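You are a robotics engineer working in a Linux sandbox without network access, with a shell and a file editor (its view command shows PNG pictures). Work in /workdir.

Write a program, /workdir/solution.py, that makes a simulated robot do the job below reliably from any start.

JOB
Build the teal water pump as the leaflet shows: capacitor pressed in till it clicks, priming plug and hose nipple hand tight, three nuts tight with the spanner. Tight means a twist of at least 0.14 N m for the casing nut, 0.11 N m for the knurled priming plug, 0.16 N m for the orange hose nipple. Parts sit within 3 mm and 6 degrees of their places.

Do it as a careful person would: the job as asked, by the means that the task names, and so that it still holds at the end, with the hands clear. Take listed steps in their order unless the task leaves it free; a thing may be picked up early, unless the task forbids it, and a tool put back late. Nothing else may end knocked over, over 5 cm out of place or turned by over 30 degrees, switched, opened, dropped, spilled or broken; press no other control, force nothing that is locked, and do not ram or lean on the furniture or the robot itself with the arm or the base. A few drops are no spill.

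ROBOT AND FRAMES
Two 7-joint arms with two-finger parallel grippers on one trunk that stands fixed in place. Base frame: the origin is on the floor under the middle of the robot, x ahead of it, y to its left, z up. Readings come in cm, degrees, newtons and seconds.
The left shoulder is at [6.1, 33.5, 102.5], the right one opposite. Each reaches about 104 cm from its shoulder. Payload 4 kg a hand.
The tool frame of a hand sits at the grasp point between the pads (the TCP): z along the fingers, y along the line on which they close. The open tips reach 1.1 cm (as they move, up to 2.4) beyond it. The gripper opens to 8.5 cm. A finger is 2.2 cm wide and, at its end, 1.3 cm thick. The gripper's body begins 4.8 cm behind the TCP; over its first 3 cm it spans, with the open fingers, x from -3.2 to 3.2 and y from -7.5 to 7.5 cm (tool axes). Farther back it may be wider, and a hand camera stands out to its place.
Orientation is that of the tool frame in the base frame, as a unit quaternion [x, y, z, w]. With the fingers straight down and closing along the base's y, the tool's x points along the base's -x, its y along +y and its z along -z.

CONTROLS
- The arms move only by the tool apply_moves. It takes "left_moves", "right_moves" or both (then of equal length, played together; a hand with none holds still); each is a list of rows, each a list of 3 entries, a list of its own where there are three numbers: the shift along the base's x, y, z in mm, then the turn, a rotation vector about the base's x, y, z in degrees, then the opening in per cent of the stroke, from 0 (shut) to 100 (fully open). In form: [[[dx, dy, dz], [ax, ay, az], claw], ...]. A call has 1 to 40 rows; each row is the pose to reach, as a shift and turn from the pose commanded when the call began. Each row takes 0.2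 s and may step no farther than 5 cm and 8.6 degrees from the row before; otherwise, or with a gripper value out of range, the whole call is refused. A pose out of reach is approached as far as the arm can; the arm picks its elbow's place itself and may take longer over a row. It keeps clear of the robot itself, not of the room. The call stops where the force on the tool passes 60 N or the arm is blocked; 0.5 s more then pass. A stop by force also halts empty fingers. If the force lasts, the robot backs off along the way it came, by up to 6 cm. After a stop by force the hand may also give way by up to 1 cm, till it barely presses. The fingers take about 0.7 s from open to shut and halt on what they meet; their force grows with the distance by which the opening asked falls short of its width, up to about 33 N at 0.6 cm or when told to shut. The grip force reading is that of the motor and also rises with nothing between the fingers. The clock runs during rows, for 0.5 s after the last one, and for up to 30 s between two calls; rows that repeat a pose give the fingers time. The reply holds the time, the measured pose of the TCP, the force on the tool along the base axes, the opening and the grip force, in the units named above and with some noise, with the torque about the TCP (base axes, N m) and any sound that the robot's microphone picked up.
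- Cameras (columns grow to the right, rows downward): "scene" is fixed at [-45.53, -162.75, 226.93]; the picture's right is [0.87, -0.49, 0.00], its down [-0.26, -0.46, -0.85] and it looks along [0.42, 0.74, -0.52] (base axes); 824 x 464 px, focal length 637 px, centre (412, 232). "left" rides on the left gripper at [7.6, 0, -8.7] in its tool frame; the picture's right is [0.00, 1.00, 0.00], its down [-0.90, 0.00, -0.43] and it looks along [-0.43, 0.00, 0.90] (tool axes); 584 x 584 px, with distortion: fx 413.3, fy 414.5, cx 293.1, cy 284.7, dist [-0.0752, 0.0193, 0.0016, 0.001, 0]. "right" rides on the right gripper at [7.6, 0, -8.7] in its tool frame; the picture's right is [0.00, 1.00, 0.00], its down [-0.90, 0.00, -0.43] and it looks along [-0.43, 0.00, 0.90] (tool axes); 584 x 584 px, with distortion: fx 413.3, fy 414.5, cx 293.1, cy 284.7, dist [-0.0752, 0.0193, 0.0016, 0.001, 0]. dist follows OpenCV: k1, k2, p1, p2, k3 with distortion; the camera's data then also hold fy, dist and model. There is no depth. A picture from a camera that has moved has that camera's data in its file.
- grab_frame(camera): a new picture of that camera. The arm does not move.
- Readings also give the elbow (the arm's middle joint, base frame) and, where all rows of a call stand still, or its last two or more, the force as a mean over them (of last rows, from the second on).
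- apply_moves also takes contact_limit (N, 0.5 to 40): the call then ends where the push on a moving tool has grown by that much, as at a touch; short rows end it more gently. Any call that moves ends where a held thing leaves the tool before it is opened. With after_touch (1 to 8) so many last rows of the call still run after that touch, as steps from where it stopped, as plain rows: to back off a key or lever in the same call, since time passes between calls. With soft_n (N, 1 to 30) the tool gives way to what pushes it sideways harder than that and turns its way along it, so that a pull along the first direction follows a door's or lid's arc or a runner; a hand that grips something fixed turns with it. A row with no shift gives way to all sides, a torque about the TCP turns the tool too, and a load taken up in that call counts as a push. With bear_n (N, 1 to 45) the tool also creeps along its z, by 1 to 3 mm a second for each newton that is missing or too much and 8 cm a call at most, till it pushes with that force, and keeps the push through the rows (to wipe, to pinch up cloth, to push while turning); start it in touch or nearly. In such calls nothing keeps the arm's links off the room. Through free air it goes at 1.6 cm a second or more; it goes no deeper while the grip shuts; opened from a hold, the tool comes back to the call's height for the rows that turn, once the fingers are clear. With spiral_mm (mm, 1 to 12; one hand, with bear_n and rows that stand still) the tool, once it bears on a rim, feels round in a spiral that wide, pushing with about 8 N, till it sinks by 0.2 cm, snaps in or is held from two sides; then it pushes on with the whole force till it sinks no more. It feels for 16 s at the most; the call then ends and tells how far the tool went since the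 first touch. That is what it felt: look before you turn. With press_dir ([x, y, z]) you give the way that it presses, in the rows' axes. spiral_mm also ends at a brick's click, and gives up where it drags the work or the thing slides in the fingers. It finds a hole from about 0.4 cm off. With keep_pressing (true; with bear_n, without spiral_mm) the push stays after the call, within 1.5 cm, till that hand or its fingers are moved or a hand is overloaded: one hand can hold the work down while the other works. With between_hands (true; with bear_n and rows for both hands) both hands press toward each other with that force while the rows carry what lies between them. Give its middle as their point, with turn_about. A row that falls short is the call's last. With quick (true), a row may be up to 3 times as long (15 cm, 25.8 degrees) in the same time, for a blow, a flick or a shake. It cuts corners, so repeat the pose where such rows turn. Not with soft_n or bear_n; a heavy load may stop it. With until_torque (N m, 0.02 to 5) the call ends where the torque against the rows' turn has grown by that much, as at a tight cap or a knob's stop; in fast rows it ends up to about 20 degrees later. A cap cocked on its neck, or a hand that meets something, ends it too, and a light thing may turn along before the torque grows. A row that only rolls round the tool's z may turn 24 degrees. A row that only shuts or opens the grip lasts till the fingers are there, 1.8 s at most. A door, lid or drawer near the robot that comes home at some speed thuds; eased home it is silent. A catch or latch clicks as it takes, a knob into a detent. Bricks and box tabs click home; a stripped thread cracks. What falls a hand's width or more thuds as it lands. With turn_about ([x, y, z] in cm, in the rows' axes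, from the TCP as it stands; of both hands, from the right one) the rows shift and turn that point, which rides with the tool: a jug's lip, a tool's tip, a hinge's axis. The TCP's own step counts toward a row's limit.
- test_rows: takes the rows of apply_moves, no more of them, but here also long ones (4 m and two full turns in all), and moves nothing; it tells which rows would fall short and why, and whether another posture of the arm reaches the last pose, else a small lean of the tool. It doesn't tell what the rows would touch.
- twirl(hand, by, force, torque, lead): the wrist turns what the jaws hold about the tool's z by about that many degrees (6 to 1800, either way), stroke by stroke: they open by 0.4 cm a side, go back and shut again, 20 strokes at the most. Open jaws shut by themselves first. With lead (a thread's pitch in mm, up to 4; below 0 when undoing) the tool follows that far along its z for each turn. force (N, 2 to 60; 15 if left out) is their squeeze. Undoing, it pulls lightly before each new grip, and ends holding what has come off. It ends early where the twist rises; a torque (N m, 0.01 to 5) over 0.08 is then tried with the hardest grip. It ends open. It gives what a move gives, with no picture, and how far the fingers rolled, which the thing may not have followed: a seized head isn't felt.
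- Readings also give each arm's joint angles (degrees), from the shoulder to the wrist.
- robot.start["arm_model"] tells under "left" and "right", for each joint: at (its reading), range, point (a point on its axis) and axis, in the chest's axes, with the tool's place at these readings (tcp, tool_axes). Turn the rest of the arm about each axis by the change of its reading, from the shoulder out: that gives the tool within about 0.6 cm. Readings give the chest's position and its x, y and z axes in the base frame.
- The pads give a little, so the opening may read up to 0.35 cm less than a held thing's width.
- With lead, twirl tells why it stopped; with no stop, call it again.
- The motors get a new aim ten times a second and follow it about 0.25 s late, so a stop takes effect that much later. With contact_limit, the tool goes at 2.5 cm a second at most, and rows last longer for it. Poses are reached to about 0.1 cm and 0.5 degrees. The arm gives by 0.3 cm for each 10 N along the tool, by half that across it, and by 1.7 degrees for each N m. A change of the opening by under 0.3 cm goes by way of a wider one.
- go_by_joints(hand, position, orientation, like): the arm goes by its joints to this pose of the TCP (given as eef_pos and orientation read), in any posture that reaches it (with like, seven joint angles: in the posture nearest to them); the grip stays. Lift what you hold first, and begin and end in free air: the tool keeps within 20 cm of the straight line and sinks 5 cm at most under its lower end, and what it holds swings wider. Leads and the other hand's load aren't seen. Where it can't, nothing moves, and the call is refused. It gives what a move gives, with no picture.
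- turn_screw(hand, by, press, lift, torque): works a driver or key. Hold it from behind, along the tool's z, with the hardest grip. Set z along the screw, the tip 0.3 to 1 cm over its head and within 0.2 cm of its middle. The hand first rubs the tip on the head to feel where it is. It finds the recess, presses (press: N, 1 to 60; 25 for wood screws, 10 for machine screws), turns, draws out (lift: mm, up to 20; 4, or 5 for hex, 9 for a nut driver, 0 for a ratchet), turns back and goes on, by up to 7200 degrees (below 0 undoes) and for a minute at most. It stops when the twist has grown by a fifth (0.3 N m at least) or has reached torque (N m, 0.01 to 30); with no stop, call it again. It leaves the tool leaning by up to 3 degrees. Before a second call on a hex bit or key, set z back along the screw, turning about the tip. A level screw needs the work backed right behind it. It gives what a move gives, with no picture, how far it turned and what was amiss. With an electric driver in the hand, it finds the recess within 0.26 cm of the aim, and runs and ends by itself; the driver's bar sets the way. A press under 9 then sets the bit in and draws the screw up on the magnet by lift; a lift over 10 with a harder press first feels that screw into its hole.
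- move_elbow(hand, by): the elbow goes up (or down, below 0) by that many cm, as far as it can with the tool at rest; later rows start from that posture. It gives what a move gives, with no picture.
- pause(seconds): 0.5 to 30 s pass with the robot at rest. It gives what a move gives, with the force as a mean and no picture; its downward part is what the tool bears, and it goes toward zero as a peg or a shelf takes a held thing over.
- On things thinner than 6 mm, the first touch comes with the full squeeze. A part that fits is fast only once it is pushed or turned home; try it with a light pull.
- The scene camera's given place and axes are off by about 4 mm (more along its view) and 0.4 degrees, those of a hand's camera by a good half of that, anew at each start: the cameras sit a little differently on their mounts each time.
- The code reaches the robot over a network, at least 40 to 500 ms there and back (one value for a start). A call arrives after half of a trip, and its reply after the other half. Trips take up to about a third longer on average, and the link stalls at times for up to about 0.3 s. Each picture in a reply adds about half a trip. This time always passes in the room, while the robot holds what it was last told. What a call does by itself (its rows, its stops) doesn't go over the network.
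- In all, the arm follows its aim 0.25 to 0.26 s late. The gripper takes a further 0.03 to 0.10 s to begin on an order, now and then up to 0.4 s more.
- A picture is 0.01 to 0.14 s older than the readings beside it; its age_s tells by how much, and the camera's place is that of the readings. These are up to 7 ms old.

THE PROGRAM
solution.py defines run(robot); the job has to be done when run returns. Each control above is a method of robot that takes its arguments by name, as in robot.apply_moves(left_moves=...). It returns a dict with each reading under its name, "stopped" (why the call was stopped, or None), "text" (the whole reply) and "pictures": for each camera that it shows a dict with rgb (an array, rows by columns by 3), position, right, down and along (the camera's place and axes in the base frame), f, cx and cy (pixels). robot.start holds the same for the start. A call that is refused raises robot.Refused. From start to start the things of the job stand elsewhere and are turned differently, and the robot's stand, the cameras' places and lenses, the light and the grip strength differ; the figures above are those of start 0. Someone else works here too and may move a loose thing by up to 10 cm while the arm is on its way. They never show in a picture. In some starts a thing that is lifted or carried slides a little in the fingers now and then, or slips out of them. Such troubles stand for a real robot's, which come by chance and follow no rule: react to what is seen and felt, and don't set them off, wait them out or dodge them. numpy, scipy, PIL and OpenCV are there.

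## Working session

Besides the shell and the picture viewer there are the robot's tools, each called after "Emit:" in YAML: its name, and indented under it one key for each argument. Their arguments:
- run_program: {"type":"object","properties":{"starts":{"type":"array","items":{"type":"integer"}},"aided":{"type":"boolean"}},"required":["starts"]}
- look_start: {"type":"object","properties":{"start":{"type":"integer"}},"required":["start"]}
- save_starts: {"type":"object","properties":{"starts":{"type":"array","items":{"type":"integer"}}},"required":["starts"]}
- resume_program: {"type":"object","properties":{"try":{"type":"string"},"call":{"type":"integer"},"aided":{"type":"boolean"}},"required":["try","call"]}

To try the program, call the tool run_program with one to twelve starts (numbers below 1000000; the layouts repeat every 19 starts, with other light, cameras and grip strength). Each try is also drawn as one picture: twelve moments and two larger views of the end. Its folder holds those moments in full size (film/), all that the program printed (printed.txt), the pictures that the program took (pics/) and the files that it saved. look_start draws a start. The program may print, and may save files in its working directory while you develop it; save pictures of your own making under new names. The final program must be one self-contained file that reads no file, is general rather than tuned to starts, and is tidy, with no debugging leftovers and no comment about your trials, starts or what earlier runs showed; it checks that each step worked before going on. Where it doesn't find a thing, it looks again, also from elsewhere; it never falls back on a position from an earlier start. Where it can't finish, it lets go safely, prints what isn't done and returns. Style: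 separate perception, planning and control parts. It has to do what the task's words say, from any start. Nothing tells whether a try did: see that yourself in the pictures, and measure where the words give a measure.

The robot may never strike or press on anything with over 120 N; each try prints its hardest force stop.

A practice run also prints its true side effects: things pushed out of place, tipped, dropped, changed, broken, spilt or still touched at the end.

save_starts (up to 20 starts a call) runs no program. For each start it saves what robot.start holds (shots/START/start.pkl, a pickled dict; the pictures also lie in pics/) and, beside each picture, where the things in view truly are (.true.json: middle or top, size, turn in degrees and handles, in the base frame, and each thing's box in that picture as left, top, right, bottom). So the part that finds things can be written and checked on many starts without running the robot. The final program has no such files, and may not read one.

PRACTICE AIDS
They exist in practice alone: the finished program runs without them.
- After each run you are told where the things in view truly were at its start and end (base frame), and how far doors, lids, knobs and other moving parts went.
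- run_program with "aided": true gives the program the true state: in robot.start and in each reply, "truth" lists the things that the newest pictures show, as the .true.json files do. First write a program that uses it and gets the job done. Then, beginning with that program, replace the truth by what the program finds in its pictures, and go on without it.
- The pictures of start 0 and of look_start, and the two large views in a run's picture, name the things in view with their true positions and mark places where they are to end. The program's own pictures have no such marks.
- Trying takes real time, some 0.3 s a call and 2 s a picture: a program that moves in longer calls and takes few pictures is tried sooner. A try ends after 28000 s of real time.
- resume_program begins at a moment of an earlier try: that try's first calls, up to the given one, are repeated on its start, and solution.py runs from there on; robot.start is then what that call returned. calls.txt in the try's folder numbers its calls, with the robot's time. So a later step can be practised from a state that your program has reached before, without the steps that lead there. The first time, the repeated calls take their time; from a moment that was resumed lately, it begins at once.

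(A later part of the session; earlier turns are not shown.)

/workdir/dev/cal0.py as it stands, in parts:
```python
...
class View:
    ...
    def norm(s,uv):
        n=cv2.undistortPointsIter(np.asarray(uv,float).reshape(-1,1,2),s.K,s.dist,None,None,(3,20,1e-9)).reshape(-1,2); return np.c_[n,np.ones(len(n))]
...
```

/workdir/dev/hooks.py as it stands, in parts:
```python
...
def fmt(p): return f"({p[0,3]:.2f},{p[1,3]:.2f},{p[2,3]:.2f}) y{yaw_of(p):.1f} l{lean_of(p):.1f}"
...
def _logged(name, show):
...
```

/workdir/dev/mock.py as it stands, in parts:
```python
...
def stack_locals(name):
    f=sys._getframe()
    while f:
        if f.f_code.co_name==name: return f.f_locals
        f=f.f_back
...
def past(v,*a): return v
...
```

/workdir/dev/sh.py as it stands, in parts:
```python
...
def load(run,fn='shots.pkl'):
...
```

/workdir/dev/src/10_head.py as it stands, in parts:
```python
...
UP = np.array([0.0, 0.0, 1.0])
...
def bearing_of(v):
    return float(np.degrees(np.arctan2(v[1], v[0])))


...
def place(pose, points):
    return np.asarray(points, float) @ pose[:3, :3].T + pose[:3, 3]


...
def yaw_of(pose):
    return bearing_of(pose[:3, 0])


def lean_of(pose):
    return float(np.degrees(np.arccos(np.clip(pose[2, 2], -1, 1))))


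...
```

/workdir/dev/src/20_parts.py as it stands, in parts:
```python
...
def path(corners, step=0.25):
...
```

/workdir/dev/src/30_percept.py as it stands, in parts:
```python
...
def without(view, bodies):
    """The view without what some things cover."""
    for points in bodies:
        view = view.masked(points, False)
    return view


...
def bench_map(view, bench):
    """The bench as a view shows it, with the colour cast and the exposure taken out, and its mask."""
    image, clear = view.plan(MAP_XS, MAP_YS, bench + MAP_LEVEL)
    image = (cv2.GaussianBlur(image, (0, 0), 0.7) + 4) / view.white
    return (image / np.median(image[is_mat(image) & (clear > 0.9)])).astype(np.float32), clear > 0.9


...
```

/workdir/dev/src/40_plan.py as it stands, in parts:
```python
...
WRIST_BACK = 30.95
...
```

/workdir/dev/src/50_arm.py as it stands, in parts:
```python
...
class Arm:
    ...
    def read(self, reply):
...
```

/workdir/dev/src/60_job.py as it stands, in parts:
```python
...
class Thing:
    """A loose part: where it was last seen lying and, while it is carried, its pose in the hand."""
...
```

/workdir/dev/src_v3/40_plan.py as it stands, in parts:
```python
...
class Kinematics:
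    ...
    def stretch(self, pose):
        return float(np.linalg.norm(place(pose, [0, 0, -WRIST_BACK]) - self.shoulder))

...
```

```bash
cd /workdir; sed -n 401,800p dev/src/60_job.py
```

```text
        if seat.period:
            in_fingers = yaw - yaw_of(arm.pose)
            yaw = in_fingers + wrap(yaw_of(self.pump) + key - in_fingers, seat.period)
        else:
            yaw = np.clip(yaw, -20, 20)
        yaw -= yaw_of(self.pump)

        def above(height):
            return self.pump @ upright([*seat.foot[:2], height], yaw)

        passing = self.height + 0.8
        ahead = [self.holding(above(passing)), self.holding(above(seat.foot[2]))]
        if self.look is CLOSED:
            self.find_pump()
            arm.travel(self.holding(above(seat.entry + 2.5)), self.clear(self.hang()), ahead[1:])
        else:
            arm.travel(standoff(ahead[0], 5.0 + part.radius), self.clear(self.hang()), ahead)
            view = arm.look()
            self.sight_pump(view)
            self.check_hold(view)
            arm.move(self.holding(above(passing)))
        view = arm.look()
        self.check_hold(view)
        if part is NUT:
            self.sight_stud(view, above(STUD_TOP))
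        return above

    def set_on(self, seat, key=0.0):
        """Brings the carried part to the pump and lowers it into its seat."""
        arm, above = self.arm, self.bring(seat, key)
        depth = seat.reach or seat.foot[2]
        arm.move(self.holding(above(seat.entry + 1.0)), pace=1.5)
        arm.settle(self.holding(above(seat.entry + 0.25)), 0.045, 4)
        arm.heard = ""
        if depth > seat.entry:
            return
        if self.foot_height() > depth + 1.2:
            arm.lower(self.foot_height() - depth - 0.7, 6, 0.2)
        for force in (5, 10) if seat.reach else (5, 10, 0):
            if force:
                arm.lower(self.foot_height() - depth + 0.6, force, 0.08)
            else:
                arm.feel(8)
            if self.foot_height() < depth + seat.slack:
                return
        arm.move(self.holding(above(max(seat.entry + 1.0, self.foot_height()))), pace=0.8)
        raise Failed("it stops short of its seat")

    def seen_in(self, seat):
        """Looks whether a part sits in its place."""
        view = self.overview(seat.look) if seat.look else self.overview()
        part, expected = seat.part, self.pump @ frame(seat.foot)
        if part.period:
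            expected = best_yaw([view], part.outline, expected, min(part.period, 60))
        pose, score = refine([view], part.outline, expected, (0.3, 0.3, 0.5, 2, 2, 3 * bool(part.period)), 0.005)
        proud = pose[2, 3] - expected[2, 3] - (1.0 if part is CAPACITOR else 0.0)
        return score > part.sure and gap(pose, expected) < 0.3 and proud < 0.4 and lean_of(pose) < 5

    def fitted(self, seat):
        self.things.remove(self.thing(seat.part))
        self.height = max(self.height, seat.foot[2] + seat.part.height)
        self.look = seat.look or self.look

    def shaft_yaw(self):
        """The turn of the shaft's flat in the housing, seen against the black seal."""
        views = []
        for side in (3.2, -3.2):
            self.arm.travel(view_pose(place(self.pump, [0, side, SHAFT_TOP]), 14.5), self.bench + SHAFT_TOP + 2.5)
            views.append(self.arm.look())
        return wrap(shaft_flat(views, self.pump @ frame(ROTOR_SEAT.foot)) - yaw_of(self.pump))

    def stack(self, seat, station):
        """Puts one part of the stack into its place."""
        arm, part = self.arm, seat.part
        thing = self.thing(part)
        if thing.pose is None and not self.carried and self.seen_in(seat):
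            if part is CAPACITOR:
                self.press_again(seat)
            return self.fitted(seat)
        self.tow(station)
        if not self.carried:
            self.key = self.shaft_yaw() if part is IMPELLER else 0.0
            self.fetch(thing, seat.grip, self.pump @ upright(seat.foot, self.key), seat.period)
        self.set_on(seat, self.key)
        if part is CAPACITOR:
            self.press_home()
        if 3 < abs(self.key) < 40:
            play = np.copysign(5.0, self.key)
            arm.orbit(self.pump[:3, 3], -self.key - play)
            arm.orbit(self.pump[:3, 3], play)
        self.part_with()
        self.release()
        self.height = max(self.height, seat.foot[2] + part.height)
        self.withdraw()
        if not self.seen_in(seat):
            raise Failed("it is not seen in its place")
        return self.fitted(seat)

    def find_flat(self, thing):
        """Looks straight down the impeller's bore for its flat."""
        self.arm.travel(view_pose(thing.pose[:3, 3] + UP * 1.5, 15.5), self.clear())
        self.arm.grip(STROKE)
        view = self.spot(thing)
        thing.pose = with_flat_found(view, thing.pose)

    def press_home(self):
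        """Presses the capacitor on until its catch is heard."""
        for force in (9, 13, 0):
            if "snap" in self.arm.heard or "click" in self.arm.heard:
                return
            if force:
                self.arm.lower(0.8, force, 0.05)
        raise Failed("no click was heard")

    def press_again(self, seat):
        """Presses the shut fingers on a capacitor that stands in its cup, unless it is felt to be home."""
        arm = self.arm
        top = pinch(place(self.pump, seat.foot + UP * CAPACITOR.height), 0.0, 0.0, 10.0, -0.2)
        arm.grip(0.0)
        arm.travel(raised(top, 2.5), self.clear(), [top])
        arm.heard = ""
        arm.lower(3.0, 5)
        if arm.pose[2, 3] > top[2, 3] + 0.2:
            self.press_home()
        self.withdraw()

    # ---------------------------------------------------------------- nuts

    def stud(self, angle, height=0.0):
        return place(self.pump, polar(STUD_CIRCLE, angle, height))

    def sight_stud(self, view, expected):
        """Corrects the pump's place by the end of one stud."""
        pose, score = refine([view], STUD_END, expected, (0.2, 0.2, 0, 0, 0, 0), 0.02)
        if score > 0.4:
            self.pump = shifted(self.pump, (pose - expected)[:3, 3])

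    def nut_on(self, angle):
        """The axis of the nut that is seen on a stud, or None."""
        view = self.overview()
        stud = frame(self.stud(angle, 14.0))
        found = detect([view], NUT, stud[2, 3], around(stud, 0.6), count=2, rise=0.4)
        return self.stud(angle) if found and found[0][1] > NUT.sure else None

    def fit_nut(self, angle):
        """Sets a nut on a stud and runs it down with the fingers until it just bears."""
        arm, thing = self.arm, self.thing(NUT)
        self.tow(SCREWING_PLACE)
        centre = self.nut_on(angle) if thing.pose is None and not self.carried else None
        if centre is None:
            if not self.carried:
                self.fetch(thing, NUT_SEATS[angle].grip)
            self.set_on(NUT_SEATS[angle], angle + yaw_of(arm.pose @ thing.held) - yaw_of(arm.pose))
            centre = np.r_[(arm.pose @ thing.held)[:2, 3], self.bench]
            self.strokes = 0
            self.part_with()
        self.run_down(centre, nut_hand(centre, yaw_of(self.pump) + angle))
        self.things.remove(thing)
        self.withdraw()

    def reach_round(self, start, opening, ahead=()):
        """Brings the open fingers round a part that is on its thread."""
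        arm = self.arm
        arm.grip(opening)
        if np.linalg.norm((start - arm.pose)[:3, 3]) > 2.0:
            arm.travel(raised(start, 2.5), self.clear(), [start, *ahead])
        if arm.move(start, pace=0.3, contact_limit=6):
            raise Failed("the fingers met something beside it")

    def run_down(self, centre, start):
        """Turns a nut down stroke by stroke: fast at first, then feeling for its seat."""
        arm = self.arm
        self.reach_round(start, NUT_LOOSE + 0.3, [turned(start, -NUT_STROKE, centre)])
        arm.grip(NUT_SHUT)
        limit = self.strokes + NUT_STROKES + 20
        while self.strokes < limit:
            if abs(arm.width - 1.35) > 0.3:
                raise Failed("it is not between the fingers")
            if self.strokes < NUT_STROKES - 10:
                if arm.follow((nut_stroke(start, centre) + nut_regrip(start, centre)) * 4, quick=True):
                    raise Failed("the fingers met something beside the nut")
                self.strokes += 4
            elif self.turn_until_firm(start, centre):
                arm.grip(NUT_LOOSE + 0.3)
                return
            else:
                arm.follow(nut_regrip(start, centre), quick=True)
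                self.strokes += 1
        raise Failed("it doesn't take the thread")

    def turn_until_firm(self, start, centre):
        """One stroke on a nut; tells whether it has met resistance, and again right after a fresh grip."""
        arm, done, spin = self.arm, 0.0, 7.6
        while done < NUT_STROKE - 2:
            if not arm.follow(nut_stroke(start, centre, done, 1 + int((NUT_STROKE - done) / spin)), until_torque=0.06):
                break
            before, done = done, -wrap(yaw_of(arm.pose) - yaw_of(start))
            if spin < 7 and done - before < 12:
                return True
            spin = 4.0
            arm.grip(NUT_LOOSE - 0.3)
            arm.grip(NUT_SHUT)
        return False

    def aim_ring(self, angle, first):
        """Brings the spanner's ring square over a nut, as early in the sweep as the nut's corners allow."""
        arm, thing = self.arm, self.carried
        for count in range(7):
            view = arm.look()
            if count == 0:
                self.check_hold(view)
            sight = sight_ring(view, arm.pose @ thing.held, self.stud(angle, STUD_TOP))
            if sight is None:
                self.find_pump()
                raise Failed("the stud doesn't show through the ring")
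            spanner, stud, corner = sight
            thing.held = inverse(view.tool) @ spanner
            self.pump = shifted(self.pump, stud - self.stud(angle, STUD_TOP))
            limit = first + np.copysign(1.5, wrap(yaw_of(spanner) - first + 30))
            askew = wrap(limit - (limit - corner) % 60 - yaw_of(spanner))
            miss = (stud - spanner[:3, 3]) * [1, 1, 0]
            if np.linalg.norm(miss) < 0.05 and abs(askew) < 1.5:
                return
            arm.orbit(spanner[:3, 3], askew)
            arm.step(0.8 * miss, hold=3)

    def ring_on(self, angle, first):
        """Lowers the spanner's ring round a nut, and tries anew if it lands on top."""
        arm = self.arm
        for _ in range(3):
            self.aim_ring(angle, first)
            free = arm.force[2]
            arm.step(-UP * (self.foot_height() - 14.4), pace=0.2, hold=3)
            while arm.force[2] - free < 1.4:
                if self.foot_height() < NUT_FOOT + 0.2:
                    return
                arm.step(-UP * 0.15, hold=3)
            if self.foot_height() < NUT_FOOT + 0.42:
                return
            self.ring_off()
        raise Failed("the ring doesn't go on")

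    def ring_off(self):
        self.arm.step(UP * (STUD_TOP + 0.3 - self.foot_height()), pace=0.4, hold=1)

    def pull(self, centre, last):
        """Turns the spanner in small steps; tells how far, and whether the nut holds the twist."""
        arm, total, twist = self.arm, 0.0, 0.0
        while twist < NUT_TWIST and wrap(yaw_of(arm.aim @ self.carried.held) - last) > 0:
            step = 3.0 if twist < 0.09 else 1.5
            arm.orbit(centre, -step, hold=3)
            total, twist = total + step, arm.twist(centre)
            if twist > NUT_TWIST:
                arm.wait()
                twist = (twist + arm.twist(centre)) / 2
        arm.orbit(centre, 1.0 + 8 * max(twist, 0.0))
        return total, twist >= NUT_TWIST

    def tighten(self, angle):
        """Turns a nut with the spanner until it is tight; tells how far it turned."""
        arm, thing = self.arm, self.thing(SPANNER)
        self.tow(SCREWING_PLACE)
        if self.carried and abs(thing.held[2, 0]) > 0.06:
            self.put_back()
        if not self.carried:
            self.fetch(thing, SPANNER_GRIP)
        first, last = spanner_sweep(arm.kinematics, self.pump, angle)
        hovers = [self.holding(upright(self.stud(angle, STUD_TOP + 0.3), a)) for a in (first - 30, first, last)]
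        arm.travel(hovers[0], self.clear(), hovers[1:])
        total = 0.0
        for _ in range(10):
            self.ring_on(angle, first)
            turn_made, tight = self.pull(self.stud(angle), last)
            total += turn_made
            self.ring_off()
            if tight:
                self.withdraw()
                return total
        raise Failed("it doesn't get tight")

    def tighten_all(self):
        """Goes round the nuts until the other two have stayed tight since the last one was drawn down."""
        turns = self.spanner_turns
        while len(turns) < 5 or (max(turns[-2:]) > SPANNER_PLAY and len(turns) < 12):
            turns.append(self.tighten(STUD_ANGLES[len(turns) % 3]))

    def stow_spanner(self):
        if not self.carried and self.thing(SPANNER).pose is None:
            self.fetch(self.thing(SPANNER), SPANNER_GRIP)
        if self.carried:
            self.put_back()

    # ---------------------------------------------------------------- fittings

    def start_thread(self, seat):
        """Sets a fitting into its port, gives it its first turn and tries it with a light pull; gives its foot."""
        arm = self.arm
        self.set_on(seat)
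        foot = (arm.pose @ self.carried.held)[:3, 3]
        sink = 0.06 + FITTING_LEAD * FIRST_TURN / 360
        arm.follow([(raised(turned(arm.aim, -FIRST_TURN * share, foot), -sink * share), 0.0)
                    for share in np.linspace(0, 1, 23)[1:]])
        for _ in range(6):
            arm.step(UP * 0.1, hold=3)
            if arm.force[2] < -2.5:
                arm.step(-UP * 0.1)
                self.part_with()
                self.threaded = True
                arm.grip(seat.grip.width + 1.0)
                arm.orbit(foot, FIRST_TURN)
                return foot
        raise Failed("it doesn't take the thread")

    def screw_in(self, seat):
        """Sets a fitting into its port and turns it hand tight."""
        arm, thing = self.arm, self.thing(seat.part)
        self.tow(SCREWING_PLACE)
        if self.threaded:
            self.overview()
            foot = place(self.pump, seat.foot + UP * 0.25)
        else:
            if not self.carried:
                self.fetch(thing, seat.grip)
            foot = self.start_thread(seat)
        self.height = max(self.height, seat.entry + seat.part.height)
        self.reach_round(seat.grip.pose(foot, 0.0), seat.grip.width + 1.0)
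        stops = 0
        for _ in range(5):
            arm.call("twirl", hand="left", by=1440, force=15, torque=seat.twist, lead=10 * FITTING_LEAD)
            arm.opening = arm.width
            if arm.width < seat.grip.width / 2:
                self.threaded = False
                raise Failed("it has come out of its port")
            stops = stops + 1 if "rose to the torque" in arm.reply["text"] else 0
            if stops == 2:
                break
        else:
            raise Failed("it doesn't get tight")
        self.withdraw()
        if not self.seen_in(seat):
            raise Failed("it is not seen in its place")
        self.threaded = False
        self.fitted(seat)

    # ---------------------------------------------------------------- the whole

    def steps(self):
        yield "finding the parts", self.survey
        for seat in (CAPACITOR_SEAT, ROTOR_SEAT, BEARING_SEAT, SHIELD_SEAT, GASKET_SEAT, SEAL_SEAT, IMPELLER_SEAT):
            yield f"fitting the {seat.part.name}", self.stack, seat, STACKING_PLACE
        yield "fitting the casing", self.stack, CASING_SEAT, SCREWING_PLACE
        for number, angle in enumerate(STUD_ANGLES, 1):
            yield f"running down nut {number}", self.fit_nut, angle
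        yield "tightening the nuts", self.tighten_all
        yield "putting the spanner back", self.stow_spanner
        for seat in (PLUG_SEAT, NIPPLE_SEAT):
            yield f"screwing in the {seat.part.name}", self.screw_in, seat

    def park(self):
        """Sets down what is still held and takes the hand well clear."""
        if self.carried:
            self.put_back()
        self.arm.travel(frame(PARKING_PLACE + UP * self.bench, hand_axes(0)), self.clear())


def run(robot):
    job = Job(robot)
    steps = list(job.steps())
    try:
        while steps:
            job.attempt(*steps[0])
            del steps[0]
        print("The pump is built.")
    except Exception as trouble:
        print(f"Stopped ({trouble}). Not done: " + "; ".join(label for label, *_ in steps))
    try:
        job.attempt("taking the hand away", job.park, tries=3)
    except Failed:
        print("The hand could not be taken away.")
```

```bash
cd /workdir; cat dev/mock.py; echo ------; cat dev/hooks.py; echo -----; cat dev/build.sh; cat dev/pt.py; cat dev/lg.sh; cat /tmp/t3.py | head -40
```

```text
# kinematic mock: checks code paths, reach and elbow on all layouts.  python3 dev/mock.py 0 1 2
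import sys,json,pickle,glob,types
exec(open('/workdir/dev/pt.py').read())
def stack_locals(name):
    f=sys._getframe()
    while f:
        if f.f_code.co_name==name: return f.f_locals
        f=f.f_back
class Mock:
    class Refused(Exception): pass
    def __init__(s,k):
        s.start=pickle.load(open(f'/workdir/shots/{k}/start.pkl','rb')); st=s.start
        s.kin=Kinematics(st['arm_model']['left'],np.array(st['chest position']))
        s.q=np.array(st['left_joint angles']); s.pose=frame(st['left_eef_pos'],Rotation.from_quat(st['left_orientation']).as_matrix()); s.w=8.5; s.n=0; s.rows=0; s.elbow=0; s.stretch=(0,''); s.tw=0; s.wrist=(0,'')
        seen={}
        for fn in glob.glob(f'/workdir/shots/{k}/pics/*.true.json'):
            for t in json.load(open(fn))['things']: seen[(t['name'],tuple(t['centre']))]=t
        s.world=true_poses(types.SimpleNamespace(truth=list(seen.values())))
        have=[q for q,p in s.world]
        for q,p in ((SPANNER,upright((52,15.7,75.3),-85)),(CAPACITOR,upright((69,4,75.8))),(NIPPLE,upright((70,11,74.9))),(PLUG,upright((70,17,75))),(CASING,upright((82,14,74))),(ROTOR,upright((80,56,75.6)))):
            if q not in have: s.world.append((q,p))
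        s.world+=[(NUT,upright((62,y,75.2))) for y in (10,14.5,19)[:3-have.count(NUT)]]
    def reply(s,stopped=None,text=''):
        s.n+=1
        return {'left_eef_pos':s.pose[:3,3].copy(),'left_orientation':Rotation.from_matrix(s.pose[:3,:3]).as_quat(),'left_width':s.w,'left_joint angles':s.q,'left_force':[0,0,0],'left_wrist_torque':[0,0,s.tw],'stopped':stopped,'text':text+' snap'}
    def goto(s,p):
        for _ in range(4): s.q=s.q+s.kin.correction(s.q,p,1)[0]
        s.pose=p; pts=s.kin.forward(s.q)[1]; s.elbow=max(s.elbow,pts[3,1]); s.wrist=max(s.wrist,(round(pts[5,1],1),LABEL[0]) if s.n>26 else (0,'')); s.stretch=max(s.stretch,(round(s.kin.stretch(p),1),LABEL[0]))
        if pts[5,1]>54.5 and "-v" in sys.argv: print(LABEL[0],[f.function for f in __import__("inspect").stack()[3:8]],fmt(p),np.round(pts[5],1))
        if (s.q<s.kin.range[:,0]).any() or (s.q>s.kin.range[:,1]).any(): print('JOINT LIMIT',LABEL[0],np.round(s.q))
    def go_by_joints(s,hand,position,orientation,like=None):
        if hand=='left': s.q=np.array(like); s.goto(frame(position,Rotation.from_quat(orientation).as_matrix()))
        return s.reply()
    def pause(s,seconds): return s.reply()
    def grab_frame(s,camera): return {'pictures':{'left':None}}
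    def twirl(s,**k): return s.reply('the twist rose to the torque','rose to the torque')
    def apply_moves(s,left_moves,**k):
        assert 1<=len(left_moves)<=40,len(left_moves); base=s.pose; prev=base; g=3 if k.get('quick') else 1; s.rows+=len(left_moves)
        so=stack_locals('set_on'); job=JOB[0]
        for d,r,c in left_moves:
            p=frame(base[:3,3]+np.array(d)/10,Rotation.from_rotvec(r,degrees=True).as_matrix()@base[:3,:3])
            assert np.linalg.norm((p-prev)[:3,3])<=5*g and np.linalg.norm(turn_between(prev,p))<=8.6*g,(LABEL,np.linalg.norm(turn_between(prev,p)))
            if so and 'depth' in so and 'contact_limit' in k and (p@job.carried.held)[2,3]-74<so['depth']: return s.reply("force changed; row's line")
            prev=p; s.goto(p); w=c*0.085; f=stack_locals('fetch')
            floor=job.arm.load or (1.3 if stack_locals('run_down') else 3.68 if stack_locals('tow') and not stack_locals('put_back') else f['grip'].width if f else 0)
            s.w=max(w,floor)
        if k.get('until_torque') and job.strokes>=35: s.goto(base); return s.reply('torque')
        pl=stack_locals('pull'); s.tw=0
        if pl and (pl['total']>20 or len(job.spanner_turns)>2): s.tw=0.3
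        return s.reply()
class View:
    def __init__(s,p,tool,w,m): s.tool=tool
    def correct(s,m): pass
def calibrate(v): return np.eye(4)
def detect(views,part,foot,area,taken=(),**k):
    job=JOB[0]
    if part.name in('pump','housing') and job.pump is not None: return [(job.pump,0.8)]
    return [(p,0.8) for q,p in job.arm.robot.world if q is part and area[0]<p[0,3]<area[1] and area[2]<p[1,3]<area[3] and all(gap(p,o)>r for o,r in taken)]
def refine(v,o,p,*a): return p,0.8
def in_hand(v,part,h): return h,0.8
def past(v,*a): return v
def best_yaw(v,o,p,*a): return p
def with_flat_found(v,p): return p
def shaft_flat(v,p): return 9.0
def sight_ring(v,sp,stud):
    job=JOB[0]; key=(len(job.spanner_turns),)
    if key not in CORNER: CORNER[key]=np.random.uniform(0,60)
    return sp,stud,CORNER[key]
JOB=[None]; LABEL=['']; CORNER={}
_Job=Job
class Job(_Job):
    def __init__(s,r): super().__init__(r); JOB[0]=s
    def attempt(s,label,*a,**k): LABEL[0]=label; return super().attempt(label,*a,**k)
    def pull(s,c,last):
        r=super().pull(c,last); CORNER[(len(s.spanner_turns),)]=yaw_of(s.arm.aim@s.carried.held); return r
for k in [a for a in sys.argv[1:] if a!="-v"]:
    m=Mock(k); CORNER.clear(); t=time.time(); print('start',k,len(m.world),end=': '); run(m); print('   calls',m.n,'rows',m.rows,'elbow',round(m.elbow,1),'wrist',m.wrist,'stretch',m.stretch,JOB[0].spanner_turns,'cpu',round(time.time()-t),flush=True)
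------


# ---------------------------------------------------------------- dev hooks
import pickle, time as _time, os as _os, traceback as _tb, sys as _sys, glob as _glob, builtins as _bi, io as _io
DEV = dict(n=0, k=0, t0=_time.time(), truth=None, T=[], job=None, stop=None)
def fmt(p): return f"({p[0,3]:.2f},{p[1,3]:.2f},{p[2,3]:.2f}) y{yaw_of(p):.1f} l{lean_of(p):.1f}"
def rel(t): return f"p{np.round(t[:3,3],2)} r{np.round(turn_between(np.eye(4),t),1)}"
_LOG=open('log.txt','w'); _SH=open('shots.pkl','wb')
def log(*a): _bi.print(*a,file=_LOG,flush=True)
def print(*a): _bi.print(*a); log('PRINT',*a)
say=print
def _tr(t): return f"{t['name'].split()[-1]} {t['centre']} y{t.get('yaw')} t{t.get('tilt')}".replace(', ',',')
class Spy:
    def __init__(s, robot): s.r = robot; s.start = robot.start; s.Refused = robot.Refused; s.seen={}
    def __getattr__(s, name):
        f = getattr(s.r, name)
        def g(**kw):
            try: r = f(**kw)
            except s.Refused as e:
                log('REFUSED',name,str(e)[:300]); raise
            DEV['n'] += 1
            if name == 'grab_frame':
                p = dict(r['pictures'][kw['camera']]); l = DEV['last']; tr=r.get('truth'); tr=tr['things'] if isinstance(tr,dict) else tr
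                p.update(tcp=l['left_eef_pos'], quat=l['left_orientation'], width=l['left_width'], tag=str(DEV['n']), truth=tr, mount=DEV['job'].arm.mount)
                p['png']=cv2.imencode('.jpg',p.pop('rgb'),[1,96])[1]
                pickle.dump(p,_SH); _SH.flush(); DEV['k']+=1
                new=[_tr(t) for t in tr or [] if _tr(t) not in s.seen]; s.seen.update({x:1 for x in new})
                log(f"#{DEV['n']} picture {DEV['k']-1}", 'T '+'; '.join(new) if new else '')
            elif 'left_eef_pos' in r:
                DEV['last'] = r
                extra = ' | '.join(l for l in r['text'].split('\n') if not l.startswith(('t:', 'left_', 'right_', 'chest', 'left joints', 'truth','stops so far','hardest')))
                if name=='pause' and not extra and _sys._getframe(3).f_code.co_name=='look': return r
                R = Rotation.from_quat(r['left_orientation']).as_matrix()
                o = {k: v for k, v in kw.items() if k not in ('left_moves', 'position', 'orientation', 'like', 'hand','seconds')}
                last=kw['left_moves'][-1] if 'left_moves' in kw else None
                cmd=f"[{len(kw['left_moves'])}] {np.round(last[0],1).tolist()} r{np.linalg.norm(last[1]):.1f} c{last[2]:.0f}" if last else ''
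                log(f"#{DEV['n']} {name[:5]} {cmd} {o or ''} t{r['t']} -> {r['left_eef_pos']} y{bearing_of(R[:,0]):.1f} l{np.degrees(np.arccos(np.clip(-R[2,2],-1,1))):.1f} F{r['left_force']}{'M'+str(r['left_mean force']) if 'left_mean force' in r else ''} T{r['left_wrist_torque']} w{r['left_width']} g{r['left_grip_force']} e{r['left_elbow'][1]:.0f} {extra}".replace(', ',','))
            return r
        return g
class _P(pickle.Pickler):
    def persistent_id(s,o): return next(k for k,v in globals().items() if v is o) if isinstance(o,Part) else None
class _U(pickle.Unpickler):
    def persistent_load(s,n): return globals()[n] if n.isupper() else next(v for v in globals().values() if isinstance(v,Part) and v.name==n)
    def find_class(s,m,n): return globals()[n] if n in ('Thing','Kinematics','Grip') else super().find_class(m,n)
def _plain(t): return None if t is None else dict(t.__dict__)
def checkpoint(job, index):
    a=job.arm; d={k:v for k,v in job.__dict__.items() if k not in ('arm','things','carried')}
    st=dict(job=d, things=[_plain(t) for t in job.things], carried=next((i for i,t in enumerate(job.things) if t is job.carried),None),
            arm={k:v for k,v in a.__dict__.items() if k not in ('robot','kinematics','reply','heard')}, kin=a.kinematics.__dict__, n=DEV['n'], index=index, t=DEV['last']['t'])
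    _os.makedirs('ck',exist_ok=True); _P(open(f"ck/{DEV['n']:04d}.pkl",'wb')).dump(st)
def restore(robot):
    r=robot.start
    if 'left_eef_pos' not in r: r=robot.pause(seconds=0.5); DEV['n']+=1
    DEV['last']=r; best=[]
    for fn in _glob.glob('/workdir/runs/*/ck/*.pkl'):
        try: st=_U(open(fn,'rb')).load()
        except Exception: continue
        best.append((np.linalg.norm(st['arm']['pose'][:3,3]-r['left_eef_pos'])+np.abs(st['arm']['angles']-r['left_joint angles']).max()/2+abs(st['t']-r['t'])/20,fn,st))
    d,fn,st=min(best,key=lambda b:b[0]); log('RESTORED',fn,round(d,2)); DEV['n']+=st['n']
    arm = Arm.__new__(Arm); arm.robot = robot; arm.kinematics = Kinematics.__new__(Kinematics); arm.kinematics.__dict__.update(st['kin'])
    arm.__dict__.update(st['arm']); arm.heard=''; arm.read(r)
    robot.start=dict(r,arm_model=dict(left=dict(at=[0]*7,range=[[0,1]]*7,point=np.ones((7,3)),axis=np.ones((7,3)),tcp=[0,0,0],tool_axes=np.eye(3))))
    job=_Job(robot); job.arm=arm; job.__dict__.update(st['job'])
    job.things=[Thing(**t) for t in st['things']]; job.carried=None if st['carried'] is None else job.things[st['carried']]
    return job, st['index']
def _logged(name, show):
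    f=globals()[name]
    def g(*a,**k):
        r=f(*a,**k); c=_sys._getframe(1)
        if 'self' in c.f_locals or c.f_code.co_name in ('sight_ring','<listcomp>'):
            try: log('   ',c.f_code.co_name,name,show(r,*a))
            except Exception as e: log('logfail',e)
        return r
    globals()[name]=g
_logged('refine',lambda r,v,o,p,*a:f"{fmt(r[0])} d{np.round((r[0]-p)[:3,3],2)} dy{wrap(yaw_of(r[0])-yaw_of(p)):.1f} s{r[1]:.2f}")
_logged('detect',lambda r,v,part,*a:part.name+' '+' | '.join(f"{fmt(p)} s{s:.2f}" for p,s in r[:2]))
_logged('in_hand',lambda r,v,part,h,*a:f"{part.name} {fmt(v.tool@r[0])} change {rel(inverse(h)@r[0])} s{r[1]:.2f}")
_logged('sight_ring',lambda r,*a:r and f"corner {r[2]:.1f} askew {wrap(r[2]-yaw_of(r[0]),60):.1f} miss {np.round(r[1]-r[0][:3,3],2)}")
_logged('with_flat_found',lambda r,*a:fmt(r))
_logged('choose_grasp',lambda r,*a:r)
_logged('spanner_sweep',lambda r,*a:np.round(r,1))
_logged('calibrate',lambda r,*a:rel(r))
def _method(cls,name,show):
    f=getattr(cls,name)
    def g(s,*a,**k):
        r=f(s,*a,**k); log('   ',name,show(r)); return r
    setattr(cls,name,g)
_method(Job,'foot_height',lambda r:f"{r:.2f}")
_method(Job,'shaft_yaw',lambda r:f"{r:.1f}")
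_method(Job,'tighten',lambda r:f"TURNED {r:.1f} call {DEV['n']} real {_time.time()-DEV['t0']:.0f}")
_method(Job,'pull',lambda r:r)
_method(Job,'run_down',lambda r:f"STROKES {DEV['job'].strokes}")
_method(Arm,'twist',lambda r:f"{r:.3f}")
_Job=Job
class _Stop(BaseException): pass
def _make(robot):
    if robot.start.get('t',1)<0.01: job,index=_Job(robot),0
    else: job,index=restore(robot)
    DEV['job']=job; steps=list(job.steps()); job.steps=lambda: steps[index:]
    attempt=job.attempt; labels=[s[0] for s in steps]
    def wrapped(label,*a,**k):
        if label in labels:
            i=labels.index(label); hide=[job.__dict__.pop(n) for n in ('steps','attempt')]
            checkpoint(job,i); job.steps,job.attempt=hide
            log(f"STEP {i} {label} call {DEV['n']} t{DEV['last']['t']} real {_time.time()-DEV['t0']:.0f} cpu {_time.process_time():.0f}")
            if DEV['stop'] is not None and i>=DEV['stop']: raise _Stop()
        return attempt(label,*a,**k)
    job.attempt=wrapped
    return job
_run=run
def run(robot):
    global Job
    spy = Spy(robot); DEV['last'] = robot.start; Job=_make
    try: (DEV.get('body') or _run)(spy)
    except _Stop: pass
    except Exception: say(_tb.format_exc())
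    finally: import resource; say('rss',resource.getrusage(0).ru_maxrss>>10,'real', round(_time.time()-DEV['t0']), 'calls', DEV['n'], 't', DEV['last']['t'], 'cpu', round(_time.process_time()))
-----
#!/bin/bash
# build.sh final | build.sh [extra.py]
cd /workdir
if [ "$1" = final ]; then cat dev/src/*.py > solution.py; else cat dev/src/*.py dev/hooks.py $1 > solution.py; fi
python3 -m py_compile solution.py
# load the program's modules for offline use
import glob,sys,pickle,time
sys.path.insert(0,'/workdir/dev')
from mont import mont
from sh import load
exec(''.join(open(f).read() for f in sorted(glob.glob('/workdir/dev/src/*.py'))))
def mkview(p,mount=None):
    mount=p.get('mount',np.eye(4)) if mount is None else mount
    v=View(p,frame(p['tcp'],Rotation.from_quat(p['quat']).as_matrix()),p['width'],mount); v.tag=p.get('tag'); v.truth=p.get('truth'); return v
def overlay(v,items,scale=2,crop=None,mask=False):
    im=cv2.cvtColor(v.rgb,cv2.COLOR_RGB2BGR).copy()
    if mask: im[cv2.morphologyEx(v.clear,cv2.MORPH_GRADIENT,np.ones((2,2)))>0]=(255,0,255)
    im=cv2.resize(im,None,fx=scale,fy=scale,interpolation=cv2.INTER_CUBIC); allp=[]
    for o,pose in items:
        P,_=o.seen_from(place(inverse(pose),v.eye)); uv=(v.project(place(pose,P))+.5)*scale-.5; allp.append(uv)
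        for u in uv: cv2.circle(im,tuple(np.round(u*4).astype(int)),4,(0,255,0),-1,cv2.LINE_AA,2)
    if crop:
        c=(np.vstack(allp).min(0)+np.vstack(allp).max(0))/2; im=cv2.getRectSubPix(im,(crop,crop),(float(int(c[0])),float(int(c[1]))))
    return im
def fmt(p): return f"({p[0,3]:.2f},{p[1,3]:.2f},{p[2,3]:.2f}) yaw {yaw_of(p):.1f} lean {lean_of(p):.1f}"
NAMES={'teal pump housing':HOUSING,'pump rotor':ROTOR,'pump bearing':BEARING,'end shield':SHIELD,'red gasket':GASKET,'shaft seal':SEAL,'brass impeller':IMPELLER,'teal pump casing':CASING,'pump capacitor':CAPACITOR,'casing nut':NUT,'knurled priming plug':PLUG,'orange hose nipple':NIPPLE,'spanner':SPANNER}
OFF={'teal pump housing':(1.5,0),'end shield':(-0.95,0),'teal pump casing':(-0.8,0.95)}
def true_poses(v):
    out=[]
    for t in v.truth or []:
        p=NAMES.get(t['name'])
        if p is None or t.get('tilt',0)>4: continue
        yaw=t.get('yaw',-90)+90; c=np.array(t['centre'],float); o=OFF.get(t['name'],(0,0))
        if p is SPANNER: yaw-=90; o=(-7.65,0)
        out.append((p,upright(c+turn(UP,yaw)@[*o,0]-UP*(t['centre'][2]-t['foot_top_z'][0]),yaw)))
    return out
#!/bin/bash
# lg.sh RUN[_startK] [from] [to] [width]
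d=$(ls -d /workdir/runs/$(printf '%s' "$1")* | head -1); echo $d
sed -n "/${2:-.}/,/${3:-NEVER}/p" $d/log.txt | sed 's/stopped in row/row/g; s/(left hand)//g; s/the commanded pose is now the measured one/CMD=MEAS/g; s/contact_limit/cl/; s/the commanded pose now lies on the row.s line/CMD=LINE/' | cut -c1-${4:-260}
exec(open('/workdir/dev/pt.py').read()); exec(open('/workdir/dev/rec.py').read())
import re
PN=dict(capacitor=CAPACITOR,rotor=ROTOR,plug=PLUG,nipple=NIPPLE,nut=NUT,impeller=IMPELLER,bearing=BEARING,seal=SEAL,shield=SHIELD,gasket=GASKET,spanner=SPANNER,casing=CASING)
def cases(names,starts=(0,2,3,5,7,9,12,13,15,16,17)):
    for k in starts:
        S=load(f'028_start{k}'); m=S[-1]['mount']
        for l in open(f'/workdir/runs/028_start{k}/log.txt'):
            g=re.search(r'DROP (\w+) .* now (\[.*?\]) yaw (\S+) tilt (\d+) .* pic (\d+)',l)
            if g and g[1] in names:
                i=int(g[5]); c=np.array(eval(g[2]))
                V=[mkview(p,m) for p in S[i:i+3] if p['width']>8 and p['tcp'][2]>87]
                V=[v for v in V if sample(v.clear,v.project(c[None]))[0,0]>.5]
                if V: yield k,i,PN[g[1]],c,int(g[4]),V
if __name__=='__main__':
    rng=np.random.default_rng(0); R=[]
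    for k,i,P,c,tilt,V in cases(sys.argv[1].split(',')):
        t0=time.time(); seed=np.r_[c[:2]+rng.normal(0,0.4,2),75.3]
        F=study(V,P,seed); F.sort(key=lambda f:-f[1]*f[2]**0.25); out=[]; seen=[]
        for pose,s,n in F:
            if all(pose[:3,2]@q<0.9 for q in seen):
                seen.append(pose[:3,2]); e=place(pose,UP*P.height/2)-c
                out.append(f"l{lean_of(pose):.0f} b{bearing_of(pose[:3,2]):.0f} e{np.linalg.norm(e):.1f} s{s:.2f} n{n:.0f}")
        print(k,i,P.name[:5],len(V),'t',tilt,'|',' | '.join(out[:3]),f"{time.time()-t0:.0f}s",flush=True)
```

```bash
cd /workdir; python3 - <<'E'
s=open('dev/mock.py').read()
s=s.replace("; s.stretch=max(s.stretch,(round(s.kin.stretch(p),1),LABEL[0]))","; s.stretch=max(s.stretch,(round(float(np.linalg.norm(place(p,[0,0,-WRIST_BACK])-s.kin.shoulder)),1),LABEL[0]))")
s=s.replace("'left_force':[0,0,0]","'left_force':[0,0,-3 if stack_locals('start_thread') and not stack_locals('set_on') else 0]")
s=s.replace("f=stack_locals('fetch')\n","f=stack_locals('take')\n").replace("f['grip'].width if f else 0","f['width'] if f else 0")
s=s.replace("def past(v,*a): return v","def past(v,*a): return v\ndef without(v,*a): return v\ndef bench_map(v,b): return None")
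open('dev/mock.py','w').write(s)
h=open('dev/hooks.py').read()
h=h.replace("d={k:v for k,v in job.__dict__.items() if k not in ('arm','things','carried')}","""d={k:v for k,v in job.__dict__.items() if k not in ('arm','things','carried','maps')}
    if job.maps and not _os.path.exists('maps.pkl'): pickle.dump({k:[(i.astype(np.float16),c) for i,c in v] for k,v in job.maps.items()},open('maps.pkl','wb'))""")
h=h.replace("    job.things=[Thing(**t) for t in st['things']]","""    mp=_os.path.dirname(_os.path.dirname(fn))+'/maps.pkl'
    if _os.path.exists(mp): job.maps={k:[(i.astype(np.float32),c) for i,c in v] for k,v in pickle.load(open(mp,'rb')).items()}
    job.things=[Thing(**t) for t in st['things']]""")
h=h.replace("_logged('calibrate'","""_logged('study',lambda r,v,part,pt,*a:f"{part.name} at {np.round(pt,1)} -> "+(f"{fmt(r[0])} axis b{bearing_of(r[0][:3,2]):.0f} mid {np.round(place(r[0],UP*part.height/2),2)} s{r[1]:.2f}" if r[0] is not None else 'None'))
_logged('novelties',lambda r,*a:[np.round(p[:2],1).tolist() for p in r[:10]])
_logged('choose_lift',lambda r,*a:f"{np.round(r.grasp[:3,3],2)} yaw {yaw_of(r.grasp):.0f} tilt {180-lean_of(r.grasp):.0f} w{r.width:.1f} set {r.tilt:.0f} cost {r.cost:.0f}")
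_logged('choose_spot',lambda r,*a:fmt(r))
_logged('calibrate'""")
open('dev/hooks.py','w').write(h)
E
cat /tmp/mock_before | head -20; timeout 550 python3 dev/mock.py 0 1 2 3 4 5 6 7 8 9 2>&1 | tail -50
```

```text
   calls 605 rows 3192 elbow 36.4 wrist (np.float64(55.3), 'fitting the casing') stretch (72.2, 'running down nut 3') [24.0, 42.0, 24.0, 3.0, 3.0] cpu 19
   calls 587 rows 3121 elbow 36.3 wrist (np.float64(55.3), 'fitting the casing') stretch (72.3, 'fitting the casing') [24.0, 24.0, 24.0, 3.0, 3.0] cpu 18
start 2 15: running down nut 3: it was not where it had been
   calls 609 rows 3233 elbow 36.5 wrist (np.float64(55.3), 'fitting the casing') stretch (72.3, 'tightening the nuts') [24.0, 45.0, 24.0, 3.0, 3.0] cpu 24
   calls 587 rows 3124 elbow 36.6 wrist (np.float64(55.3), 'fitting the casing') stretch (72.3, 'running down nut 3') [24.0, 24.0, 24.0, 3.0, 3.0] cpu 27
   calls 587 rows 3128 elbow 36.6 wrist (np.float64(55.3), 'fitting the casing') stretch (72.3, 'fitting the casing') [24.0, 24.0, 24.0, 3.0, 3.0] cpu 24
   calls 606 rows 3204 elbow 36.6 wrist (np.float64(55.3), 'fitting the casing') stretch (72.3, 'tightening the nuts') [24.0, 45.0, 24.0, 3.0, 3.0] cpu 25
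   calls 584 rows 3108 elbow 36.6 wrist (np.float64(55.3), 'fitting the casing') stretch (72.3, 'screwing in the hose nipple') [24.0, 24.0, 24.0, 3.0, 3.0] cpu 18
   calls 587 rows 3114 elbow 37.6 wrist (np.float64(55.3), 'fitting the casing') stretch (72.3, 'fitting the end shield') [24.0, 24.0, 24.0, 3.0, 3.0] cpu 18
   calls 606 rows 3195 elbow 37.7 wrist (np.float64(55.3), 'fitting the casing') stretch (72.2, 'fitting the casing') [24.0, 45.0, 24.0, 3.0, 3.0] cpu 19
   calls 623 rows 3264 elbow 36.6 wrist (np.float64(55.3), 'fitting the casing') stretch (72.3, 'running down nut 3') [45.0, 24.0, 39.0, 3.0, 3.0] cpu 18
   calls 606 rows 3195 elbow 36.4 wrist (np.float64(55.3), 'fitting the casing') stretch (72.3, 'fitting the end shield') [24.0, 45.0, 24.0, 3.0, 3.0] cpu 18
   calls 587 rows 3116 elbow 38.9 wrist (np.float64(56.0), 'fitting the gasket') stretch (72.2, 'fitting the rotor') [24.0, 24.0, 24.0, 3.0, 3.0] cpu 22
   calls 604 rows 3192 elbow 36.5 wrist (np.float64(55.3), 'fitting the casing') stretch (72.3, 'tightening the nuts') [24.0, 39.0, 24.0, 3.0, 3.0] cpu 23
   calls 587 rows 3117 elbow 36.9 wrist (np.float64(55.3), 'fitting the casing') stretch (72.3, 'screwing in the hose nipple') [24.0, 24.0, 24.0, 3.0, 3.0] cpu 32
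   calls 604 rows 3187 elbow 36.9 wrist (np.float64(55.3), 'fitting the casing') stretch (72.3, 'fitting the end shield') [24.0, 39.0, 24.0, 3.0, 3.0] cpu 36
   calls 587 rows 3125 elbow 36.6 wrist (np.float64(55.4), 'fitting the gasket') stretch (72.3, 'tightening the nuts') [24.0, 24.0, 24.0, 3.0, 3.0] cpu 32
   calls 584 rows 3116 elbow 36.6 wrist (np.float64(55.3), 'fitting the casing') stretch (72.3, 'screwing in the hose nipple') [24.0, 24.0, 24.0, 3.0, 3.0] cpu 25
   calls 602 rows 3183 elbow 36.8 wrist (np.float64(56.1), 'fitting the gasket') stretch (72.3, 'running down nut 3') [24.0, 42.0, 24.0, 3.0, 3.0] cpu 22
   calls 604 rows 3181 elbow 36.6 wrist (np.float64(55.3), 'fitting the casing') stretch (72.3, 'running down nut 3') [24.0, 39.0, 24.0, 3.0, 3.0] cpu 17
start 0 15: The pump is built.
   calls 601 rows 3224 elbow 38.1 wrist (np.float64(55.3), 'fitting the casing') stretch (72.2, 'running down nut 3') [24.0, 24.0, 24.0, 3.0, 3.0] cpu 30
start 1 15: The pump is built.
   calls 601 rows 3231 elbow 38.2 wrist (np.float64(55.3), 'fitting the casing') stretch (72.3, 'fitting the casing') [24.0, 24.0, 24.0, 3.0, 3.0] cpu 27
start 2 15: running down nut 3: it was not where it had been
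The pump is built.
   calls 621 rows 3331 elbow 38.2 wrist (np.float64(55.3), 'fitting the casing') stretch (72.3, 'running down nut 3') [24.0, 24.0, 39.0, 3.0, 3.0] cpu 32
start 3 15: The pump is built.
   calls 601 rows 3229 elbow 38.2 wrist (np.float64(55.3), 'fitting the casing') stretch (72.3, 'running down nut 3') [24.0, 24.0, 24.0, 3.0, 3.0] cpu 26
start 4 15: The pump is built.
   calls 601 rows 3241 elbow 38.2 wrist (np.float64(55.3), 'fitting the casing') stretch (72.2, 'tightening the nuts') [24.0, 24.0, 24.0, 3.0, 3.0] cpu 30
start 5 15: The pump is built.
   calls 601 rows 3235 elbow 38.2 wrist (np.float64(55.3), 'fitting the casing') stretch (72.3, 'running down nut 3') [24.0, 24.0, 24.0, 3.0, 3.0] cpu 28
start 6 15: The pump is built.
   calls 598 rows 3220 elbow 38.2 wrist (np.float64(55.3), 'fitting the casing') stretch (72.3, 'screwing in the hose nipple') [24.0, 24.0, 24.0, 3.0, 3.0] cpu 26
start 7 15: The pump is built.
   calls 617 rows 3298 elbow 38.2 wrist (np.float64(55.3), 'fitting the casing') stretch (72.3, 'fitting the end shield') [45.0, 24.0, 24.0, 3.0, 3.0] cpu 23
start 8 15: The pump is built.
   calls 601 rows 3228 elbow 38.2 wrist (np.float64(55.3), 'fitting the casing') stretch (72.2, 'fitting the casing') [24.0, 24.0, 24.0, 3.0, 3.0] cpu 26
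start 9 15: The pump is built.
   calls 619 rows 3299 elbow 38.2 wrist (np.float64(55.3), 'fitting the casing') stretch (72.3, 'running down nut 3') [24.0, 42.0, 24.0, 3.0, 3.0] cpu 22
```

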